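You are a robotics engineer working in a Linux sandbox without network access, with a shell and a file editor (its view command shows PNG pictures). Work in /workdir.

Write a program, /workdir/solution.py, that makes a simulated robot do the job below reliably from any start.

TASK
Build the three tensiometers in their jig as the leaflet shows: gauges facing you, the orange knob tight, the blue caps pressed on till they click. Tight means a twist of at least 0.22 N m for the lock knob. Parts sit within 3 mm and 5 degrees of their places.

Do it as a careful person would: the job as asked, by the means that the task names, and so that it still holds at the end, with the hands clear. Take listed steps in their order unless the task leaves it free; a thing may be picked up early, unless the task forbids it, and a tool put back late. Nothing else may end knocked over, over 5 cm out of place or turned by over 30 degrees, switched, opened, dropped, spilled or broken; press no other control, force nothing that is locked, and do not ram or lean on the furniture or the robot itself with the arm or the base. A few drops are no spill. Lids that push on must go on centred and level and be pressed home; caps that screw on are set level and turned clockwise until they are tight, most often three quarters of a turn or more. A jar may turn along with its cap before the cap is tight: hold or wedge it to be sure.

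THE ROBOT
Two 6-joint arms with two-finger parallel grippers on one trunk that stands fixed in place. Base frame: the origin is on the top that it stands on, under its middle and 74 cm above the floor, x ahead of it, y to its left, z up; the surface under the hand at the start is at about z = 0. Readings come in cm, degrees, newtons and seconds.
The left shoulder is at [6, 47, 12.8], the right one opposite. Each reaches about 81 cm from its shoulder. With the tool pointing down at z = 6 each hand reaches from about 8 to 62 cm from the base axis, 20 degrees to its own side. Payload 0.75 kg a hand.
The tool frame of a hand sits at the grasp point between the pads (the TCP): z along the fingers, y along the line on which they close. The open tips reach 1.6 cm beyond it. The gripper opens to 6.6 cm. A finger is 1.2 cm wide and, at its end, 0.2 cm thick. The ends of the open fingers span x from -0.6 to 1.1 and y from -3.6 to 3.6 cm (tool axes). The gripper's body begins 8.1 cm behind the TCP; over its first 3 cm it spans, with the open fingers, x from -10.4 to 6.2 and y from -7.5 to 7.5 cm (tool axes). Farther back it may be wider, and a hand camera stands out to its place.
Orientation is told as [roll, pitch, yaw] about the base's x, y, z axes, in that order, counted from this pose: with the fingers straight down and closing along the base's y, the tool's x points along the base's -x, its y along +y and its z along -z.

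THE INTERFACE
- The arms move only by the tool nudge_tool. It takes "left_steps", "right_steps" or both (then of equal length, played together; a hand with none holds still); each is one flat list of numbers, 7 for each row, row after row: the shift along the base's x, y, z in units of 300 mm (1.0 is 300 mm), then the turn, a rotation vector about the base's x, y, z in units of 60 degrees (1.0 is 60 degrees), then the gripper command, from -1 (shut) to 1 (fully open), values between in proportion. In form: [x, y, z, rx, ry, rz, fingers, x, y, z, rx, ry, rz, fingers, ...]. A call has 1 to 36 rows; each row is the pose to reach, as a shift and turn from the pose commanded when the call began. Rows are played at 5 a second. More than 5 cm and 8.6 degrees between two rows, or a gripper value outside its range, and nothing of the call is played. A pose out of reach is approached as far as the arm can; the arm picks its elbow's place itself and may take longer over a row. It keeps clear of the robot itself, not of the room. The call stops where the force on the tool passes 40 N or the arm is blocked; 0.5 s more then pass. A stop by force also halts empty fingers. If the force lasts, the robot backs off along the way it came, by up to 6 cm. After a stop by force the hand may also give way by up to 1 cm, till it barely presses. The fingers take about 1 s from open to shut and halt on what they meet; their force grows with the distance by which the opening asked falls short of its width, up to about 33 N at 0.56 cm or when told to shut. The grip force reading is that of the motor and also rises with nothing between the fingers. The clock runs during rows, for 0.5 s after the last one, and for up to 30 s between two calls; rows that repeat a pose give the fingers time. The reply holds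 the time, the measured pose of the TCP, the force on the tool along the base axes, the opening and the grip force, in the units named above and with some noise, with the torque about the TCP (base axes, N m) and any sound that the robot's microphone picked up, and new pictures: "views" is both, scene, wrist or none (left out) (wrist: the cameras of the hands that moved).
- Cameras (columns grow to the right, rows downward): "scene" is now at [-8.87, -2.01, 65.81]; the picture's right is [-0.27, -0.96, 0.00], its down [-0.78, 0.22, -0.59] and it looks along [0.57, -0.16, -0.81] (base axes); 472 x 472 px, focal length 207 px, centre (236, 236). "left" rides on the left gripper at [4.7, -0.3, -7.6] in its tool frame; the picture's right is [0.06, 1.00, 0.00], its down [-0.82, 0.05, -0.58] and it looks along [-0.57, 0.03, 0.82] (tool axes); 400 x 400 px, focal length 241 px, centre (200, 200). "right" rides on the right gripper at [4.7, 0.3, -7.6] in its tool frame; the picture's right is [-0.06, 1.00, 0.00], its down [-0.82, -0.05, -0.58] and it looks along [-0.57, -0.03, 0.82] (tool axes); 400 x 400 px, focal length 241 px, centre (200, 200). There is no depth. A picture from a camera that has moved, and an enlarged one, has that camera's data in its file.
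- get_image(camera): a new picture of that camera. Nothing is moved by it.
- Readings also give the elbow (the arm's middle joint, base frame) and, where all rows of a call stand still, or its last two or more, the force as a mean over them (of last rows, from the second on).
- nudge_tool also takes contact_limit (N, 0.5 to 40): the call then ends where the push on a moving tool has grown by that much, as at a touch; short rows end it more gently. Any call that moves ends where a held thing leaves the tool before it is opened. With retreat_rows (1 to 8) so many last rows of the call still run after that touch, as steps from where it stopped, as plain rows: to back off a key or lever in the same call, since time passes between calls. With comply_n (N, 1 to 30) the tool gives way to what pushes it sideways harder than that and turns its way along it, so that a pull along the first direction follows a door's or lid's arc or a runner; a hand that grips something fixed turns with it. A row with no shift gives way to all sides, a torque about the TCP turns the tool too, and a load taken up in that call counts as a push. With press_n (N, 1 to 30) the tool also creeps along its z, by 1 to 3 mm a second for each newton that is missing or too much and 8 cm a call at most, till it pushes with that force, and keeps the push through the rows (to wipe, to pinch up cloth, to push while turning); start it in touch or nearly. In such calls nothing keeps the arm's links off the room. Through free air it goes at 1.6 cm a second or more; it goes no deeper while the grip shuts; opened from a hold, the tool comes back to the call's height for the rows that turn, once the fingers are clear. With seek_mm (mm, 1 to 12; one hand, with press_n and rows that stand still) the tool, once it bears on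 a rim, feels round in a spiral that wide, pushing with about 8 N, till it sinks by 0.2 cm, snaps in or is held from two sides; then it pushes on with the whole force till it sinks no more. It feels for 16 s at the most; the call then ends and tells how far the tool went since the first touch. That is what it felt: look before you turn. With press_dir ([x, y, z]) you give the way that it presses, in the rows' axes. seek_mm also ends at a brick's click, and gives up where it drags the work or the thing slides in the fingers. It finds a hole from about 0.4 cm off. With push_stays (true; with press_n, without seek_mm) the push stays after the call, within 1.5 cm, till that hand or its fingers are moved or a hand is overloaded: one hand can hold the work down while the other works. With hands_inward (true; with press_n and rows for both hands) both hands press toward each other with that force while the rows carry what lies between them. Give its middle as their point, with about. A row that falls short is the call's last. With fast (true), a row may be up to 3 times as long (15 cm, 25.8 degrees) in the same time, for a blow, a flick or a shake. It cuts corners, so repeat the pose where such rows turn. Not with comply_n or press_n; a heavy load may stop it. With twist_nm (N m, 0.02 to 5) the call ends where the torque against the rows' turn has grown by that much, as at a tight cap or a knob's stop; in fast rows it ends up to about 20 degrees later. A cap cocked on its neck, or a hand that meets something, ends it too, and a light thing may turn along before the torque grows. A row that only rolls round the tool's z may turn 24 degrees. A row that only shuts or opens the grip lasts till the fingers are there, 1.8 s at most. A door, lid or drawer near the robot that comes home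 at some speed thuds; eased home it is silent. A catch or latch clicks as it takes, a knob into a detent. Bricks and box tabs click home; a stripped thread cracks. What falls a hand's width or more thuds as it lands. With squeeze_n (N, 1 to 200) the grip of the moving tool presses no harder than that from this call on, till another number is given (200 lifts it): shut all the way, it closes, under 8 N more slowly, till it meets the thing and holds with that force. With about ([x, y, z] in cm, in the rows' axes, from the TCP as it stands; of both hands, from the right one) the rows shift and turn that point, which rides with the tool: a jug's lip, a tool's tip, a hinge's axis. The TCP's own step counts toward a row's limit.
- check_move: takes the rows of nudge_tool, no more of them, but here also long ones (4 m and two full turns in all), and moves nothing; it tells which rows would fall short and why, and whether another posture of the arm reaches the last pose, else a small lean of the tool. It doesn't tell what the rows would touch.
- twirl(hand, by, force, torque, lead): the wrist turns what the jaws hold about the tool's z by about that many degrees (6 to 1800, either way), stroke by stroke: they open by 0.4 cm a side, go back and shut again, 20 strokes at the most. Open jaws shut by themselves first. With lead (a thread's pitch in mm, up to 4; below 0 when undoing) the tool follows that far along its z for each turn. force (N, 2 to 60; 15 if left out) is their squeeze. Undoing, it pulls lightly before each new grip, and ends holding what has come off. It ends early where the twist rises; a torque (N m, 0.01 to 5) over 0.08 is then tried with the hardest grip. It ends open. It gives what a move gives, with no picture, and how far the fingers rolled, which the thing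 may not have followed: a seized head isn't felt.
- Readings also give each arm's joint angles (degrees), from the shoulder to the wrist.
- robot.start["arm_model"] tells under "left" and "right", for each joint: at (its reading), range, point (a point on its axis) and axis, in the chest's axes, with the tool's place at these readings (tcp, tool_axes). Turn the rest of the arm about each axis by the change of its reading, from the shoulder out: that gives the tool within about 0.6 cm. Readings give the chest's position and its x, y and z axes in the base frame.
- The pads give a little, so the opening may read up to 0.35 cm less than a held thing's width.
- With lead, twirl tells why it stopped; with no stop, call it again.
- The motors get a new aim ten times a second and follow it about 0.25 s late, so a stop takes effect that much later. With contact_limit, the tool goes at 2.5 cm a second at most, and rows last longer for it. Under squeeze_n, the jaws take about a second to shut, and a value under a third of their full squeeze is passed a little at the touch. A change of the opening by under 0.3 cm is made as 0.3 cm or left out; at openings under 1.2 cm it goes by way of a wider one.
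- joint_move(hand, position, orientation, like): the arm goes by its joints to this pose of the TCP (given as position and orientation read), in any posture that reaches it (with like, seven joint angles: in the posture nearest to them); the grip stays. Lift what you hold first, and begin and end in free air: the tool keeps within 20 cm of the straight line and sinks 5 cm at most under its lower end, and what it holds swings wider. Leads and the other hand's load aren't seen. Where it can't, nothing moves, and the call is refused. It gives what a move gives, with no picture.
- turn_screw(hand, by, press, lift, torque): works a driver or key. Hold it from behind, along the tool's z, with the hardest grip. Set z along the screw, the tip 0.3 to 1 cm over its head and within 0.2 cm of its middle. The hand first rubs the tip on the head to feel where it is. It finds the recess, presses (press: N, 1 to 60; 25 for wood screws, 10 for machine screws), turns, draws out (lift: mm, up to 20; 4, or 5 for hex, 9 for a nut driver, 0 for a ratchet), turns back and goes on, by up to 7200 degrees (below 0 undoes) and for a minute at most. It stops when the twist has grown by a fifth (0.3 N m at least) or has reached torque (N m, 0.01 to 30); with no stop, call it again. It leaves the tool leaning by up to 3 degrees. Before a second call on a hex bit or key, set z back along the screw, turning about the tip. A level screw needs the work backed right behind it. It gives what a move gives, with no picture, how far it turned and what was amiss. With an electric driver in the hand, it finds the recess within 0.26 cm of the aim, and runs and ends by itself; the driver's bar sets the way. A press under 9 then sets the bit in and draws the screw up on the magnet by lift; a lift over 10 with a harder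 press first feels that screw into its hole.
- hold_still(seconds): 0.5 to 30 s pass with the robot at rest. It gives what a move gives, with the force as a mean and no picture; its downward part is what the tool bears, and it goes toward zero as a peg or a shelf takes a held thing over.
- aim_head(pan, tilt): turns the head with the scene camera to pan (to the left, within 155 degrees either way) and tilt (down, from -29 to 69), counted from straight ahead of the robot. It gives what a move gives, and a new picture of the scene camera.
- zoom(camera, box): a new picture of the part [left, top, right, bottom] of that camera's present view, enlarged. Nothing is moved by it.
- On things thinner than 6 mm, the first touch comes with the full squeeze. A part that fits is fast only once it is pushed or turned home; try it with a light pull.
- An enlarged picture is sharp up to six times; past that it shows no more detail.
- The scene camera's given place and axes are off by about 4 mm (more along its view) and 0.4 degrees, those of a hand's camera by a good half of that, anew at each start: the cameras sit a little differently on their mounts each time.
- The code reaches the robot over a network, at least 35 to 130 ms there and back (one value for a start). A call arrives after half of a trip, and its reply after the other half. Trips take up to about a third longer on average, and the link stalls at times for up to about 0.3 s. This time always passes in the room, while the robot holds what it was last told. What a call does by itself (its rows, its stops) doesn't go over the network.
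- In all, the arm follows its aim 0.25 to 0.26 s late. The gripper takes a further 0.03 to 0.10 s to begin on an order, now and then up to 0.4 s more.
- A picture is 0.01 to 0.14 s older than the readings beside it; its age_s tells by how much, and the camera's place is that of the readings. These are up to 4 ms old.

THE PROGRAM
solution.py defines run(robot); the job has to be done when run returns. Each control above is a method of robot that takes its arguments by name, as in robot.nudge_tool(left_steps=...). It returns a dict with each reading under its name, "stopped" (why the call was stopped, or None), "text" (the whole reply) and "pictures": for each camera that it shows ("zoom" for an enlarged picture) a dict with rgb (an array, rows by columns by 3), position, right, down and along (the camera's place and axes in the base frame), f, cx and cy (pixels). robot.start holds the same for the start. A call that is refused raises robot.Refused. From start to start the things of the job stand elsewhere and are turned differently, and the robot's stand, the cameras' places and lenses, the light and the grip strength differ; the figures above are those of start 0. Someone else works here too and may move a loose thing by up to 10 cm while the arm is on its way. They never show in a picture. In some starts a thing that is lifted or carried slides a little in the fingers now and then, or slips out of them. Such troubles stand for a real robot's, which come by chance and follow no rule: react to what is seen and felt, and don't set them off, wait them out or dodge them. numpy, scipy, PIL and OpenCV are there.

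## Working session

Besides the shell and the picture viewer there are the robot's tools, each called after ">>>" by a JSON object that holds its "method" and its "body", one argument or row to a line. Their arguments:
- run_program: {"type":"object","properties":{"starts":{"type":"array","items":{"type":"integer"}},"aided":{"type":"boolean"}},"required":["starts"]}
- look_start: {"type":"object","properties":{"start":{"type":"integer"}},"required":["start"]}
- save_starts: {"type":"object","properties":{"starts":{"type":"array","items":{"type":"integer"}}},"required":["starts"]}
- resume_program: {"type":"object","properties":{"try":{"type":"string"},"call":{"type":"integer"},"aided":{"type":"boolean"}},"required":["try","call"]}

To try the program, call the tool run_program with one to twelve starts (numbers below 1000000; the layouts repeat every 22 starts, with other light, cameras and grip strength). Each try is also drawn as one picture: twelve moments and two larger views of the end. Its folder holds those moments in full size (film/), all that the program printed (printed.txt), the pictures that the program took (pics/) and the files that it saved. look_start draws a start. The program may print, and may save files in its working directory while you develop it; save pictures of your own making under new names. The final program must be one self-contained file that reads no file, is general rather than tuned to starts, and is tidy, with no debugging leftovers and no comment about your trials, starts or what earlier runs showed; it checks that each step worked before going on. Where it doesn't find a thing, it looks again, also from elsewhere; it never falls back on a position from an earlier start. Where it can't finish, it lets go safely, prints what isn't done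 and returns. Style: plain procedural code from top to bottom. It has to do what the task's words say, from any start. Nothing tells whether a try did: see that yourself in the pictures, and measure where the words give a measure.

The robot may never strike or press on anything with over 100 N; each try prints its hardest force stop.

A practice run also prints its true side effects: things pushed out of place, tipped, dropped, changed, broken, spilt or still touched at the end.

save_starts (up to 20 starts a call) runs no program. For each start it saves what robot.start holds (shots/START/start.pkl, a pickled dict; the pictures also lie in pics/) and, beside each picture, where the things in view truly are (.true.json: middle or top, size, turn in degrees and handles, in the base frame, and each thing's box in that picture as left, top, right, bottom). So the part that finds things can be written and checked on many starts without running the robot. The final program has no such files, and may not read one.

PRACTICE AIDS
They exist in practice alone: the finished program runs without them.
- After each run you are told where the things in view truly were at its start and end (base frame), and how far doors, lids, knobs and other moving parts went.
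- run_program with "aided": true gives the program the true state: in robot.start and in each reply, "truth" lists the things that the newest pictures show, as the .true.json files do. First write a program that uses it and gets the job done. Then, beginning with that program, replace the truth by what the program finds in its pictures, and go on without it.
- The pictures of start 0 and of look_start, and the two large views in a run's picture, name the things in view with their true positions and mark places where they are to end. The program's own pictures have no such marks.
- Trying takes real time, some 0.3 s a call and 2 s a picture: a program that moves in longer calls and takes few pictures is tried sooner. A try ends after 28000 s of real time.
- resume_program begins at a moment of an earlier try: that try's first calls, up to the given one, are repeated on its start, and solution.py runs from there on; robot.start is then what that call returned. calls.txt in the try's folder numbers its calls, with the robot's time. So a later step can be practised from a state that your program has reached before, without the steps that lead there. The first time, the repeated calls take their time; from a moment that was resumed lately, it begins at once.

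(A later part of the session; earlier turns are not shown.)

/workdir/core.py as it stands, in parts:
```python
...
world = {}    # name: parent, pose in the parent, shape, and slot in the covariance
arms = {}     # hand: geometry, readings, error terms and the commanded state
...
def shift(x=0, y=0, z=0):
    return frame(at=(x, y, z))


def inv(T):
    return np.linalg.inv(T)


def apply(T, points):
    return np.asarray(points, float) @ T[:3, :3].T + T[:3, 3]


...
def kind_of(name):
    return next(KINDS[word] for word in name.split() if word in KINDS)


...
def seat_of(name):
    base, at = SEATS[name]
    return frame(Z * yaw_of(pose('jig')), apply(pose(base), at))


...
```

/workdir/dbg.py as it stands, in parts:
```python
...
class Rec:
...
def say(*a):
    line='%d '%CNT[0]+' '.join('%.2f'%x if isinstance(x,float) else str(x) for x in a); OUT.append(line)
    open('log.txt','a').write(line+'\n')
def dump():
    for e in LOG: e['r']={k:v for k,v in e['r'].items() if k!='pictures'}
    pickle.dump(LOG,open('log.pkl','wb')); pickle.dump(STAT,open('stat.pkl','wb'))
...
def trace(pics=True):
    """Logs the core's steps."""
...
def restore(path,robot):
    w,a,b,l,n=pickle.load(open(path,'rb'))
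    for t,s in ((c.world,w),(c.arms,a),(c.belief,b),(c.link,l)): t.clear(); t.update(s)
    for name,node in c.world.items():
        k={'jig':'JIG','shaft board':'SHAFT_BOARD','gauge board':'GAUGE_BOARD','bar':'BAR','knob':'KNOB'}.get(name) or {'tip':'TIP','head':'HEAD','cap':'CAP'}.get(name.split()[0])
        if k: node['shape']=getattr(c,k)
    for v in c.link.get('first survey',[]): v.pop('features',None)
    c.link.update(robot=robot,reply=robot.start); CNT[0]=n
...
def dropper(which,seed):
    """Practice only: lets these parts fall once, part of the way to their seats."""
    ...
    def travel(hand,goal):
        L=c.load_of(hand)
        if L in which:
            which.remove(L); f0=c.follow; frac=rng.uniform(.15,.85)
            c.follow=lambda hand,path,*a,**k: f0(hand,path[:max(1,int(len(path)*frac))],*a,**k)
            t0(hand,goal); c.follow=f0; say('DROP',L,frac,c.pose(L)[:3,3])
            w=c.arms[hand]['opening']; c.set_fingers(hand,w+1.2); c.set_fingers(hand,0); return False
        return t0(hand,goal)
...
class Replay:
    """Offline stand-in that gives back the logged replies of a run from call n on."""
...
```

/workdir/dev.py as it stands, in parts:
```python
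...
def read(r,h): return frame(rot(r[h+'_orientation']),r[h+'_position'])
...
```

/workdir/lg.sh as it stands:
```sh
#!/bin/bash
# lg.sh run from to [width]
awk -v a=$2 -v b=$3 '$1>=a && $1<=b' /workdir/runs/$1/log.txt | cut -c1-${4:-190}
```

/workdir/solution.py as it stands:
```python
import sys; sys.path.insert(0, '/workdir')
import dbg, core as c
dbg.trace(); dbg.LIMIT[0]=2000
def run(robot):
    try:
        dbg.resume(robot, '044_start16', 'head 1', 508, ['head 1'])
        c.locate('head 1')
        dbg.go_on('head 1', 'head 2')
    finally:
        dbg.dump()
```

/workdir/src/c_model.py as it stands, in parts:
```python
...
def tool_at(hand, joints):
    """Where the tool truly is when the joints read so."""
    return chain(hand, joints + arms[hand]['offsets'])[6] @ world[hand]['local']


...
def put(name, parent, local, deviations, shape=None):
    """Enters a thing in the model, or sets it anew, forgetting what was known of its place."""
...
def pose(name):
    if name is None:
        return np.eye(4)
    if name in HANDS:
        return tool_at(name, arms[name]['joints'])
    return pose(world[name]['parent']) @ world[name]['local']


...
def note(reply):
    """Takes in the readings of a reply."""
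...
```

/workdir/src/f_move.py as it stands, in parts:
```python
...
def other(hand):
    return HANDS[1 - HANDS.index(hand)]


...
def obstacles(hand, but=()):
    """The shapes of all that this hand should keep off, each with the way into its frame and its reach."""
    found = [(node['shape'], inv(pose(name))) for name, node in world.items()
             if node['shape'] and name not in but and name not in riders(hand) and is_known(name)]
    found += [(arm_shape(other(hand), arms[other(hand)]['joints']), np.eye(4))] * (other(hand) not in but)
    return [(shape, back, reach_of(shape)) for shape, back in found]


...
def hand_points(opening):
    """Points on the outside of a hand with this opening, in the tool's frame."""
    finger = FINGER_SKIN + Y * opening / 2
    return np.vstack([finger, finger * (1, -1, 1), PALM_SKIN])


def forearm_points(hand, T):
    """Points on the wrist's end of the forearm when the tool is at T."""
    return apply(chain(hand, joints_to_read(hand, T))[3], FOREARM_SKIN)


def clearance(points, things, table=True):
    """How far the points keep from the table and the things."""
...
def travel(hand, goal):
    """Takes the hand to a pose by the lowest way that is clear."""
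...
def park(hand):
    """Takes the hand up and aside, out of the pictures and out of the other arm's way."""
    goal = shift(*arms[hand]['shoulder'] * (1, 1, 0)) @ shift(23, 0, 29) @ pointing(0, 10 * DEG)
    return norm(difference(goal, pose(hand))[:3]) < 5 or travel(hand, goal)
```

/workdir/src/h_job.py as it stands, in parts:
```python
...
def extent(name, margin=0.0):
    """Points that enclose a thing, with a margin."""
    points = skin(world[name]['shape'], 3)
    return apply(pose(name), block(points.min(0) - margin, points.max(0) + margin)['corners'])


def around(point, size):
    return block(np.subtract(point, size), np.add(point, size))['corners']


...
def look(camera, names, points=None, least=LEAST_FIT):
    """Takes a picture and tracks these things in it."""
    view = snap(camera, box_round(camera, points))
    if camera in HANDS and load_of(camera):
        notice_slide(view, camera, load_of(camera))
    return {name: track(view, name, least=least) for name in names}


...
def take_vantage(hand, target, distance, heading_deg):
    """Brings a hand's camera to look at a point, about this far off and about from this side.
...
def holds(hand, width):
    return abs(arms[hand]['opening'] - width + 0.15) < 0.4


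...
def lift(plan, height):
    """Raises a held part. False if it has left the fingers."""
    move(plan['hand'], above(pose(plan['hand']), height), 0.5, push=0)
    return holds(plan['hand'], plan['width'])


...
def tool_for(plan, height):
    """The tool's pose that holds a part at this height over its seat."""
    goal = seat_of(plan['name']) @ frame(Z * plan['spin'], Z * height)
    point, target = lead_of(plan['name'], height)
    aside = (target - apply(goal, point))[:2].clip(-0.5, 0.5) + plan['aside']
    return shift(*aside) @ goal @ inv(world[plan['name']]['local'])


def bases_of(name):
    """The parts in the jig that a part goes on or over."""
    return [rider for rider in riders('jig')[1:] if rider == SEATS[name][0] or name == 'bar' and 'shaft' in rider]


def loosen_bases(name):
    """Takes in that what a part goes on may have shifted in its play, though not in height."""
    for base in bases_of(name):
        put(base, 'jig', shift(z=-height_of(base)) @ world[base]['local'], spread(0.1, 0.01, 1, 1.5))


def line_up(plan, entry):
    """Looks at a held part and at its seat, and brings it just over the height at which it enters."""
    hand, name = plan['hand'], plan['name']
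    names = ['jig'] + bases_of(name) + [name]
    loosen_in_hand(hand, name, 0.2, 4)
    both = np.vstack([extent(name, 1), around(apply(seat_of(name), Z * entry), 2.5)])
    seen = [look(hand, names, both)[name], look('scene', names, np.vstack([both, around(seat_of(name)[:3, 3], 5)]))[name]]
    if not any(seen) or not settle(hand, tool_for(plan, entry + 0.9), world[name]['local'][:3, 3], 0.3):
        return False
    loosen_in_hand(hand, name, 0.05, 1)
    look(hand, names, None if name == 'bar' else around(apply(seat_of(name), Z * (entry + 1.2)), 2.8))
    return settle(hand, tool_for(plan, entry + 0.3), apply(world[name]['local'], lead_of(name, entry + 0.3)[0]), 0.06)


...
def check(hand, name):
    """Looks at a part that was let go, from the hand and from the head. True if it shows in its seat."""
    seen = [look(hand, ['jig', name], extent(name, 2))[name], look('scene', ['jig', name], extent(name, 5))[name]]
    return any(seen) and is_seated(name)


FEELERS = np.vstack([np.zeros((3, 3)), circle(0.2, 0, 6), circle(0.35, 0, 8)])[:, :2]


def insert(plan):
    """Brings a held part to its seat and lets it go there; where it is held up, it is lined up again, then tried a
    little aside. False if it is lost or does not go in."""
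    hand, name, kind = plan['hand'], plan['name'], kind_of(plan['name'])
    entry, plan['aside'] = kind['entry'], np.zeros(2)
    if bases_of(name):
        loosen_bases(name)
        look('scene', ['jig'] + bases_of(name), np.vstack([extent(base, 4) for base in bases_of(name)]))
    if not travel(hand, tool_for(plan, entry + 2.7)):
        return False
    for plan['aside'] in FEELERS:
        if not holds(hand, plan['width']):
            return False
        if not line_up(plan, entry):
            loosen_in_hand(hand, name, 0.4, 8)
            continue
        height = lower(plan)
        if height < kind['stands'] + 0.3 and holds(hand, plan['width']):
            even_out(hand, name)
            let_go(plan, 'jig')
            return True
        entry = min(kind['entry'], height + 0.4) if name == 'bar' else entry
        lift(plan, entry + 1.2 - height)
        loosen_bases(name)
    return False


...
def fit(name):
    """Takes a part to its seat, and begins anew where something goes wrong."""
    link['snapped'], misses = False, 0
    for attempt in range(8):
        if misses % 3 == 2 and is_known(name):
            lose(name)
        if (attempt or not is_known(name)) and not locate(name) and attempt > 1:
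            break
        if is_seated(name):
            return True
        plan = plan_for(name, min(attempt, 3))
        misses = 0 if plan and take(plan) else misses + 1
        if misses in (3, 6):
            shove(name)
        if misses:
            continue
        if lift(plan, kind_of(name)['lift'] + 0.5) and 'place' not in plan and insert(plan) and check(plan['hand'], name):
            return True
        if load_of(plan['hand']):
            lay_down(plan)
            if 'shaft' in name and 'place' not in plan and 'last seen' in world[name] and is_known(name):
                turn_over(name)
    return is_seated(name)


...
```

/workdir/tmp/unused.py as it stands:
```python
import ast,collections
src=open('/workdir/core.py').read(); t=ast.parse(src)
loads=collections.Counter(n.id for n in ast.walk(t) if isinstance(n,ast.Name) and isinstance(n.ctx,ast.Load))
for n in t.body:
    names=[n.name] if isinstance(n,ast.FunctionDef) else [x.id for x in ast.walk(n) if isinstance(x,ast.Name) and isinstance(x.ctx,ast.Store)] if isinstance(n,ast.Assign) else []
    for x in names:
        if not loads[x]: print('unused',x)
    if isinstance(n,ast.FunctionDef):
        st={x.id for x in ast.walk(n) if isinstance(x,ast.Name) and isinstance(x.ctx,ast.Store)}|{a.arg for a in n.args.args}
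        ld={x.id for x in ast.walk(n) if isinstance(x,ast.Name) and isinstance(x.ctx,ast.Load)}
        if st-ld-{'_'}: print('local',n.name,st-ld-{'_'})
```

>>> {"method": "resume_program", "body": {
  "try": "044_start16",
  "call": 508
}}

```text
start 16: the program ran to its end; ended at 1288 s after 144 calls; force stops 0; side effects: none; picture: runs/047_start16/film.png
truly, at the start (base frame, cm): porous tip middle [28.6, 27.4, 4.9], turned 174.0 degrees; tensiometer shaft middle [36.3, 20.4, 5.4], turned 174.0 degrees; gauge head middle [39.6, -33.3, 4.4], turned -95.0 degrees; porous tip middle [27.9, 21.2, 4.9], turned 174.0 degrees; tensiometer shaft middle [35.7, 14.2, 6.4], turned 174.0 degrees; gauge head middle [37.4, -39.5, 4.4], turned -118.0 degrees; porous tip middle [27.3, 15.0, 4.9], turned 174.0 degrees; tensiometer shaft middle [36.9, 26.6, 7.4], turned 174.0 degrees; gauge head middle [34.9, -46.3, 4.4], turned -103.0 degrees; steady bar middle [20.5, -11.1, 0.6], turned -88.0 degrees; filler cap middle [11.0, -22.7, 0.9], turned -151.0 degrees; filler cap middle [11.0, -31.5, 0.9], turned -150.0 degrees; filler cap middle [23.7, -47.6, 0.9], turned 143.0 degrees; lock knob middle [25.3, -54.3, 1.1], turned 140.0 degrees; shaft board middle [32.1, 20.8, 1.8], turned -96.0 degrees; gauge board middle [37.1, -39.6, 1.5], turned -109.0 degrees
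truly, at the end (base frame, cm): porous tip middle [30.5, -4.5, 4.9], turned 135.0 degrees; tensiometer shaft middle [30.5, -4.5, 10.4], turned 121.0 degrees; gauge head middle [29.3, -4.5, 15.2], turned -89.0 degrees; porous tip middle [30.5, -12.0, 4.9], turned 84.0 degrees; tensiometer shaft middle [30.5, -12.0, 11.4], turned 112.0 degrees; gauge head middle [29.3, -19.7, 19.2], turned -89.0 degrees; porous tip middle [30.5, -19.5, 4.9], turned 22.0 degrees; tensiometer shaft middle [30.5, -19.6, 12.4], turned 3.0 degrees; gauge head middle [29.3, -12.1, 17.2], turned -89.0 degrees; steady bar middle [30.6, -12.1, 11.1], turned -90.0 degrees; filler cap middle [11.0, -22.7, 0.9], turned -151.0 degrees; filler cap middle [11.0, -31.5, 0.9], turned -150.0 degrees; filler cap middle [23.7, -47.6, 0.9], turned 143.0 degrees; lock knob middle [30.5, -25.5, 12.7], turned -176.0 degrees; gauge board middle [37.1, -39.6, 1.5], turned -109.0 degrees; leaflet middle [60.8, -38.8, 13.3], turned -92.0 degrees
```

```bash
cd /workdir; grep -E "PLAN|ADOPT|LOCATE|TURNS_UP|LAY_DOWN|FIT |NO |LOWER|TAKE |GAVE|SHOVE" runs/047_start16/log.txt | cut -c1-150; n=$(grep SHOVE runs/047_start16/log.txt | head -1 | cut -d' ' -f1); [ -n "$n" ] && ./lg.sh 047_start16 $((n-6)) $n 130; cat tmp/sol_drop.py
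```

```text
515 ADOPT head 1 True [ 35.79 -45.01   5.26] tilt 123 yaw 168 fit 0.85 col 1.00
515 LOCATE ['head 1'] True
515 PLAN head 1 right at [ 34.74 -47.17   1.58] tilt 0 (head 76 lean 45 z 5.4) (head 89 lean 45 z 18.3) spin 0 w 5.00
522 TAKE ['head 1'] True
542 LOWER ['head 1'] -0.02
545 look right jig NO 0.45,0.00 d0.04 | head 1 + 0.60,0.88 d0.17 
546 FIT head 1 True [ 0.02  0.06  0.02  0.68 -3.25  5.56] t 1073.30
553 TAKE ['head 1'] True
560 PLAN head 2 right at [ 35.79 -45.     5.27] tilt 123 (head -14 lean 64 z 4.0) (head 14 lean 60 z 20.1) spin -30 w 3.00
570 TAKE ['head 2'] False
574 LOCATE ['head 2'] True
576 PLAN head 2 right at [ 35.31 -44.22   5.27] tilt 122 (head -12 lean 63 z 4.0) (head 14 lean 60 z 20.1) spin -30 w 3.00
585 TAKE ['head 2'] False
592 ADOPT head 2 True [ 39.17 -45.81   3.74] tilt 97 yaw -105 fit 0.72 col 1.00
592 LOCATE ['head 2'] True
592 PLAN head 2 right at [ 39.17 -45.81   3.74] tilt 97 (head 165 lean 8 z 4.7) RELAY [ 40.89 -21.95   1.85] (head 60 lean -0 z 3.0) spin 0 w 5.00
599 TAKE ['head 2'] True
607 LAY_DOWN ['head 2'] None
611 LOCATE ['head 2'] True
611 PLAN head 2 right at [ 40.65 -22.03   1.58] tilt 91 (head 62 lean 34 z 2.1) (head -91 lean 57 z 20.2) spin 30 w 5.00
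619 TAKE ['head 2'] True
634 LOWER ['head 2'] 0.05
638 FIT head 2 True [-0.03 -0.08  0.1   0.44 -3.45 30.52] t 1264.90
645 TAKE ['head 2'] True
import sys; sys.path.insert(0, '/workdir')
import os, dbg, core as c
dbg.trace()
DROPS={49:['cap 2'],52:['cap 1'],56:['knob'],45:['head 2'],64:['knob'],57:['head 0'],47:['green shaft'],50:['red shaft'],51:['cap 0'],65:['tip 2','head 1'],54:['yellow shaft','cap 2']}
def run(robot):
    k=int(os.getcwd().split('start')[-1])
    dbg.dropper(DROPS.get(k,[]),k)
    try:
        c.run(dbg.Rec(robot))
    except dbg.Enough:
        print('call limit')
    finally:
        dbg.dump()
```

```bash
cd /workdir && for r in 044_start33 044_start14; do a=$(grep "CHECKPOINT green" runs/$r/log.txt | head -1| cut -d' ' -f1); b=$(grep "FIT green" runs/$r/log.txt | head -1| cut -d' ' -f1); echo == $r; ./lg.sh $r $a $b 150 | grep -E "PLAN|look|LOWER|STOPPED|FIT|LAY" | head -34; done
```

```text
== 044_start33
201 look scene jig + 0.79,0.97 d0.01 | yellow shaft + 0.98,0.94 d0.02 
201 FIT yellow shaft True [-0.03 -0.04  0.03 -0.11  0.04  0.36] t 330.00
201 PLAN green shaft left at [33.41 28.19  1.56] tilt 0 (head -145 lean 57 z 12.6) (head -60 lean 57 z 17.6) spin 0 w 2.20
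204 look left shaft board + 0.90,0.94 d0.36 | green shaft + 0.88,0.92 d0.10 
206 look left shaft board + 0.88,0.84 d0.06 | green shaft + 0.84,1.00 d0.04 
210 look scene jig + 0.81,0.97 d0.00 | tip 2 + 0.80,1.00 d0.05 
212 look left jig + 0.75,1.00 d0.08 | tip 2 ? | green shaft + 0.85,1.00 d0.39 
213 look scene jig + 0.76,0.97 d0.03 | tip 2 + 0.85,1.00 d0.01 | green shaft ? 
215 look left jig + 0.74,1.00 d0.07 | tip 2 ? | green shaft + 0.83,1.00 d0.01 
228 LOWER ['green shaft'] 1.68
230 look left jig + 0.78,1.00 d0.04 | tip 2 ? | green shaft + 0.86,1.00 d0.04 
231 look scene jig + 0.75,0.97 d0.04 | tip 2 ? | green shaft ? 
235 look left jig + 0.74,1.00 d0.01 | tip 2 ? | green shaft + 0.83,1.00 d0.05 
249 LOWER ['green shaft'] 1.67
251 look left jig + 0.78,1.00 d0.01 | tip 2 ? | green shaft + 0.85,1.00 d0.00 
252 look scene jig + 0.75,0.97 d0.01 | tip 2 ? | green shaft ? 
254 look left jig + 0.75,1.00 d0.01 | tip 2 ? | green shaft + 0.80,1.00 d0.01 
263 LOWER ['green shaft'] 1.63
265 look left jig + 0.73,1.00 d0.02 | tip 2 ? | green shaft + 0.85,1.00 d0.02 
266 look scene jig + 0.74,0.97 d0.01 | tip 2 ? | green shaft ? 
268 look left jig + 0.75,1.00 d0.01 | tip 2 ? | green shaft + 0.84,1.00 d0.02 
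278 LOWER ['green shaft'] 1.65
280 look left jig + 0.75,1.00 d0.02 | tip 2 ? | green shaft + 0.84,1.00 d0.00 
281 look scene jig + 0.76,0.97 d0.02 | tip 2 ? | green shaft ? 
283 look left jig + 0.76,1.00 d0.01 | tip 2 ? | green shaft + 0.83,1.00 d0.01 
295 LOWER ['green shaft'] 1.61
297 look left jig + 0.78,1.00 d0.02 | tip 2 ? | green shaft + 0.85,1.00 d0.01 
298 look scene jig + 0.75,0.97 d0.01 | tip 2 ? | green shaft ? 
301 look left jig + 0.78,1.00 d0.01 | tip 2 ? | green shaft + 0.85,1.00 d0.01 
308 LOWER ['green shaft'] 1.63
310 look left jig + 0.82,1.00 d0.01 | tip 2 ? | green shaft + 0.84,1.00 d0.01 
311 look scene jig + 0.75,0.97 d0.01 | tip 2 ? | green shaft ? 
314 look left jig + 0.79,1.00 d0.04 | tip 2 ? | green shaft + 0.81,1.00 d0.01 
328 LOWER ['green shaft'] 1.63
== 044_start14
187 look scene jig + 0.83,0.97 d0.01 | yellow shaft + 0.98,0.75 d0.01 
187 FIT yellow shaft True [-0.02 -0.01  0.01 -0.13 -0.12  0.55] t 309.10
187 PLAN green shaft left at [29.91 28.31  1.58] tilt 0 (head 67 lean 57 z 12.6) (head -60 lean 57 z 17.6) spin 0 w 2.20
190 look left shaft board ? | green shaft + 0.87,1.00 d0.22 
192 look left shaft board ? | green shaft + 0.85,1.00 d0.04 
196 look scene jig + 0.87,0.96 d0.02 | tip 2 + 0.82,1.00 d0.05 
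199 look left jig + 0.74,1.00 d0.15 | tip 2 ? | green shaft + 0.86,1.00 d0.23 
200 look scene jig + 0.83,0.96 d0.02 | tip 2 + 0.92,1.00 d0.01 | green shaft ? 
202 look left jig + 0.79,1.00 d0.02 | tip 2 ? | green shaft + 0.84,1.00 d0.01 
214 LOWER ['green shaft'] 1.56
216 look left jig + 0.78,1.00 d0.02 | tip 2 ? | green shaft + 0.83,1.00 d0.03 
217 look scene jig + 0.82,0.97 d0.01 | tip 2 ? | green shaft ? 
219 look left jig + 0.80,1.00 d0.04 | tip 2 ? | green shaft + 0.83,1.00 d0.01 
233 LOWER ['green shaft'] 1.55
235 look left jig + 0.81,1.00 d0.02 | tip 2 ? | green shaft + 0.84,1.00 d0.01 
236 look scene jig + 0.82,0.97 d0.02 | tip 2 ? | green shaft ? 
240 look left jig + 0.82,1.00 d0.02 | tip 2 ? | green shaft + 0.83,1.00 d0.00 
246 LOWER ['green shaft'] 1.56
248 look left jig + 0.78,1.00 d0.02 | tip 2 ? | green shaft + 0.84,1.00 d0.01 
249 look scene jig + 0.82,0.97 d0.02 | tip 2 ? | green shaft ? 
253 look left jig + 0.81,1.00 d0.01 | tip 2 ? | green shaft + 0.85,1.00 d0.01 
269 LOWER ['green shaft'] 0.06
273 look left jig + 0.80,1.00 d0.01 | green shaft + 0.81,1.00 d0.17 
274 look scene jig + 0.82,0.97 d0.01 | green shaft ? 
274 FIT green shaft True [ 0.13 -0.15  0.03 -0.31 -0.48 -0.44] t 417.30
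274 PLAN bar right at [ 21.21 -10.15  -0.01] tilt 0 (head 90 lean 8 z 2.3) (head 90 lean -0 z 12.6) spin 0 w 4.00
```

```bash
cd /workdir && sed -n '/^def park/,$p' src/f_move.py; sed -n '/^def note_pose/,/^def tool_reading/p' src/c_model.py; python3 - <<'EOF'
p='src/h_job.py'; s=open(p).read()
old='''    look(hand, names, None if name == 'bar' else around(apply(seat_of(name), Z * (entry + 1.2)), 2.8))
'''
new='''    for camera in plan['watchers']:
        look(camera, names, None if name == 'bar' else around(apply(seat_of(name), Z * (entry + 1.2)), 2.8))
'''
assert old in s; s=s.replace(old,new)
old=s[s.index('def insert('):s.index("        if not line_up(plan, entry):")]
new='''def insert(plan):
    """Brings a held part to its seat and lets it go there. Where it is held up, it is lined up again, then also
    with the other hand's camera, then tried a little aside. False if it is lost or does not go in."""
    hand, name, kind = plan['hand'], plan['name'], kind_of(plan['name'])
    entry, plan['aside'], plan['watchers'] = kind['entry'], np.zeros(2), [hand]
    if bases_of(name):
        loosen_bases(name)
        look('scene', ['jig'] + bases_of(name), np.vstack([extent(base, 4) for base in bases_of(name)]))
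    if not travel(hand, tool_for(plan, entry + 2.7)):
        return False
    for attempt, plan['aside'] in enumerate(FEELERS):
        if not holds(hand, plan['width']):
            return False
        if attempt == 2 and take_vantage(other(hand), apply(seat_of(name), Z * entry), 22, 0):
            look(other(hand), ['jig'] + bases_of(name))
            plan['watchers'].append(other(hand))
'''
s=s.replace(old,new)
s=s.replace("FEELERS = np.vstack([np.zeros((3, 3))","FEELERS = np.vstack([np.zeros((4, 3))")
old='''        if lift(plan, kind_of(name)['lift'] + 0.5) and 'place' not in plan and insert(plan) and check(plan['hand'], name):
            return True
'''
new='''        inserted = lift(plan, kind_of(name)['lift'] + 0.5) and 'place' not in plan and insert(plan)
        park(other(plan['hand']))
        if inserted and check(plan['hand'], name):
            return True
'''
assert old in s; s=s.replace(old,new)
open(p,'w').write(s)
EOF
python3 build.py; cat > tmp/t105.py <<'EOF'
import sys; sys.path.insert(0,'/workdir')
import numpy as np, dbg, core as c
dbg.say=lambda *a: print(*a)
for run,n in (('044_start33',249),('044_start14',233)):
    R=dbg.Replay(run,n); dbg.restore('runs/%s/cp_green_shaft.pkl'%run,R); c.note(R.start)
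    c.put('green shaft','left',c.inv(c.pose('left'))@c.seat_of('green shaft')@c.shift(z=2.7),np.zeros(6))
    c.set_fingers=lambda *a: None
    def follow(hand,path,*a,**k):
        print('path',len(path),'end',c.tool_at(hand,path[-1])[:3,3],(path[-1]*57.3).round()); c.arms[hand]['joints']=path[-1]
        T=c.tool_at(hand,path[-1]); C=T@c.arms[hand]['mount']; print('cam',C[:3,3],C[:3,2]); 
        things=[o for o in c.obstacles(hand)]
        print('least room',min(c.clearance(np.vstack([c.apply(c.tool_at(hand,q),c.hand_points(6.6)),c.forearm_points(hand,c.tool_at(hand,q))]),things) for q in path)); return True
    c.follow=follow
    print('left',c.pose('left')[:3,3],'right',c.pose('right')[:3,3])
    print(c.take_vantage('right',c.apply(c.seat_of('green shaft'),c.Z*1.5),22,0))
EOF
OMP_NUM_THREADS=1 python3 tmp/t105.py
```

```text
def park(hand):
    """Takes the hand up and aside, out of the pictures and out of the other arm's way."""
    goal = shift(*arms[hand]['shoulder'] * (1, 1, 0)) @ shift(23, 0, 29) @ pointing(0, 10 * DEG)
    return norm(difference(goal, pose(hand))[:3]) < 5 or travel(hand, goal)
def note_pose(hand, T):
    """Takes in a reading of the tool's pose; what the joints' offsets don't explain fades as the arm moves on."""
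    arm = arms[hand]
    joints = arm['coarse joints'].copy()
    for _ in range(2):
        frames = chain(hand, joints)
        J = inv(adjoint(frames[6])) @ twists(frames)
        J, miss = J * (scale := spread(1, 1, 500, 500))[:, None], difference(inv(frames[6]) @ T, np.eye(4)) * scale
        joints += np.linalg.solve(J.T @ J + 0.01 * np.eye(6), J.T @ miss)
    keep = np.exp(-norm(joints - arm['joints']) / (60 * DEG))
    arm['joints'] = joints
    world[hand]['local'] = moved(np.eye(4), keep * difference(world[hand]['local'], np.eye(4)))
    slot = world[hand]['slot']
    belief['covariance'][slot, :] *= keep
    belief['covariance'][:, slot] *= keep
    loosen(hand, PLAY * np.sqrt(1 - keep ** 2))


def tool_reading(reply, hand):
left [ 30.45 -18.9   19.1 ] right [ 28.74 -46.92  29.2 ]
path 14 end [ 23.44 -27.41  16.14] [ 49. -33. 139.  -2.  29.  -4.]
cam [ 17.41 -33.65  18.17] [ 0.68  0.71 -0.17]
least room 5.175061473547158
True
left [ 30.18 -19.03  19.09] right [ 29.01 -47.03  29.42]
path 13 end [ 23.18 -27.34  16.15] [ 47. -34. 140.   3.  29.   0.]
cam [ 17.19 -33.63  18.17] [ 0.67  0.72 -0.17]
least room 5.252636365041641
True
```

```bash
cd /workdir && sed -i 's/frac=rng.uniform(.15,.85)/frac=rng.uniform(*((.08,.5) if "head" in L else (.15,.8)))/' dbg.py && cat > tmp/sol_drop.py <<'EOF'
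import sys; sys.path.insert(0, '/workdir')
import os, numpy as np, dbg, core as c
dbg.trace(); dbg.LIMIT[0]=1400
DROPS={46:['head 0'],48:['head 1'],55:['head 2'],58:['cap 1'],59:['head 2'],60:['tip 2'],61:['knob'],62:['yellow shaft']}
SHOVE={58:'cap 1',59:'head 2',60:'tip 2',62:'yellow shaft'}
OFF={43:['tip 0','red shaft','bar'],44:['knob','head 1','cap 2']}
def run(robot):
    k=int(os.getcwd().split('start')[-1])
    dbg.dropper(DROPS.get(k,[]),k)
    p0,s0,i0,F0=c.plan_for,c.shove,c.insert,c.FEELERS.copy(); todo=[SHOVE.get(k)]
    def plan_for(name,jitter):
        if name==todo[0] and 'last seen' in c.world[name] and any('DROP' in l for l in dbg.OUT): dbg.say('PLAN withheld'); return None
        return p0(name,jitter)
    def shove(name): todo[0]=None; return s0(name)
    def insert(plan):
        c.FEELERS=F0.copy()
        if plan['name'] in OFF.get(k,[]): c.FEELERS[:2]=(.55,.35)
        return i0(plan)
    c.plan_for,c.shove,c.insert=plan_for,shove,insert
    try:
        c.run(dbg.Rec(robot))
    except dbg.Enough:
        print('call limit')
    finally:
        dbg.dump()
EOF
cp tmp/sol_drop.py solution.py; python3 tmp/unused.py; awk 'length>125' core.py; cp core.py tmp/core_048.py; export OMP_NUM_THREADS=1; timeout 200 python3 tmp/harness.py 3 11 2>&1 | tail -8 | cut -c1-200
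```

```text
unused run
3 44s tip 1 l -156/30>-60/30 h5 s0 (2,2)
11 43s tip 2 r 110/45>-30/45 h5 s0 (3,2)
```

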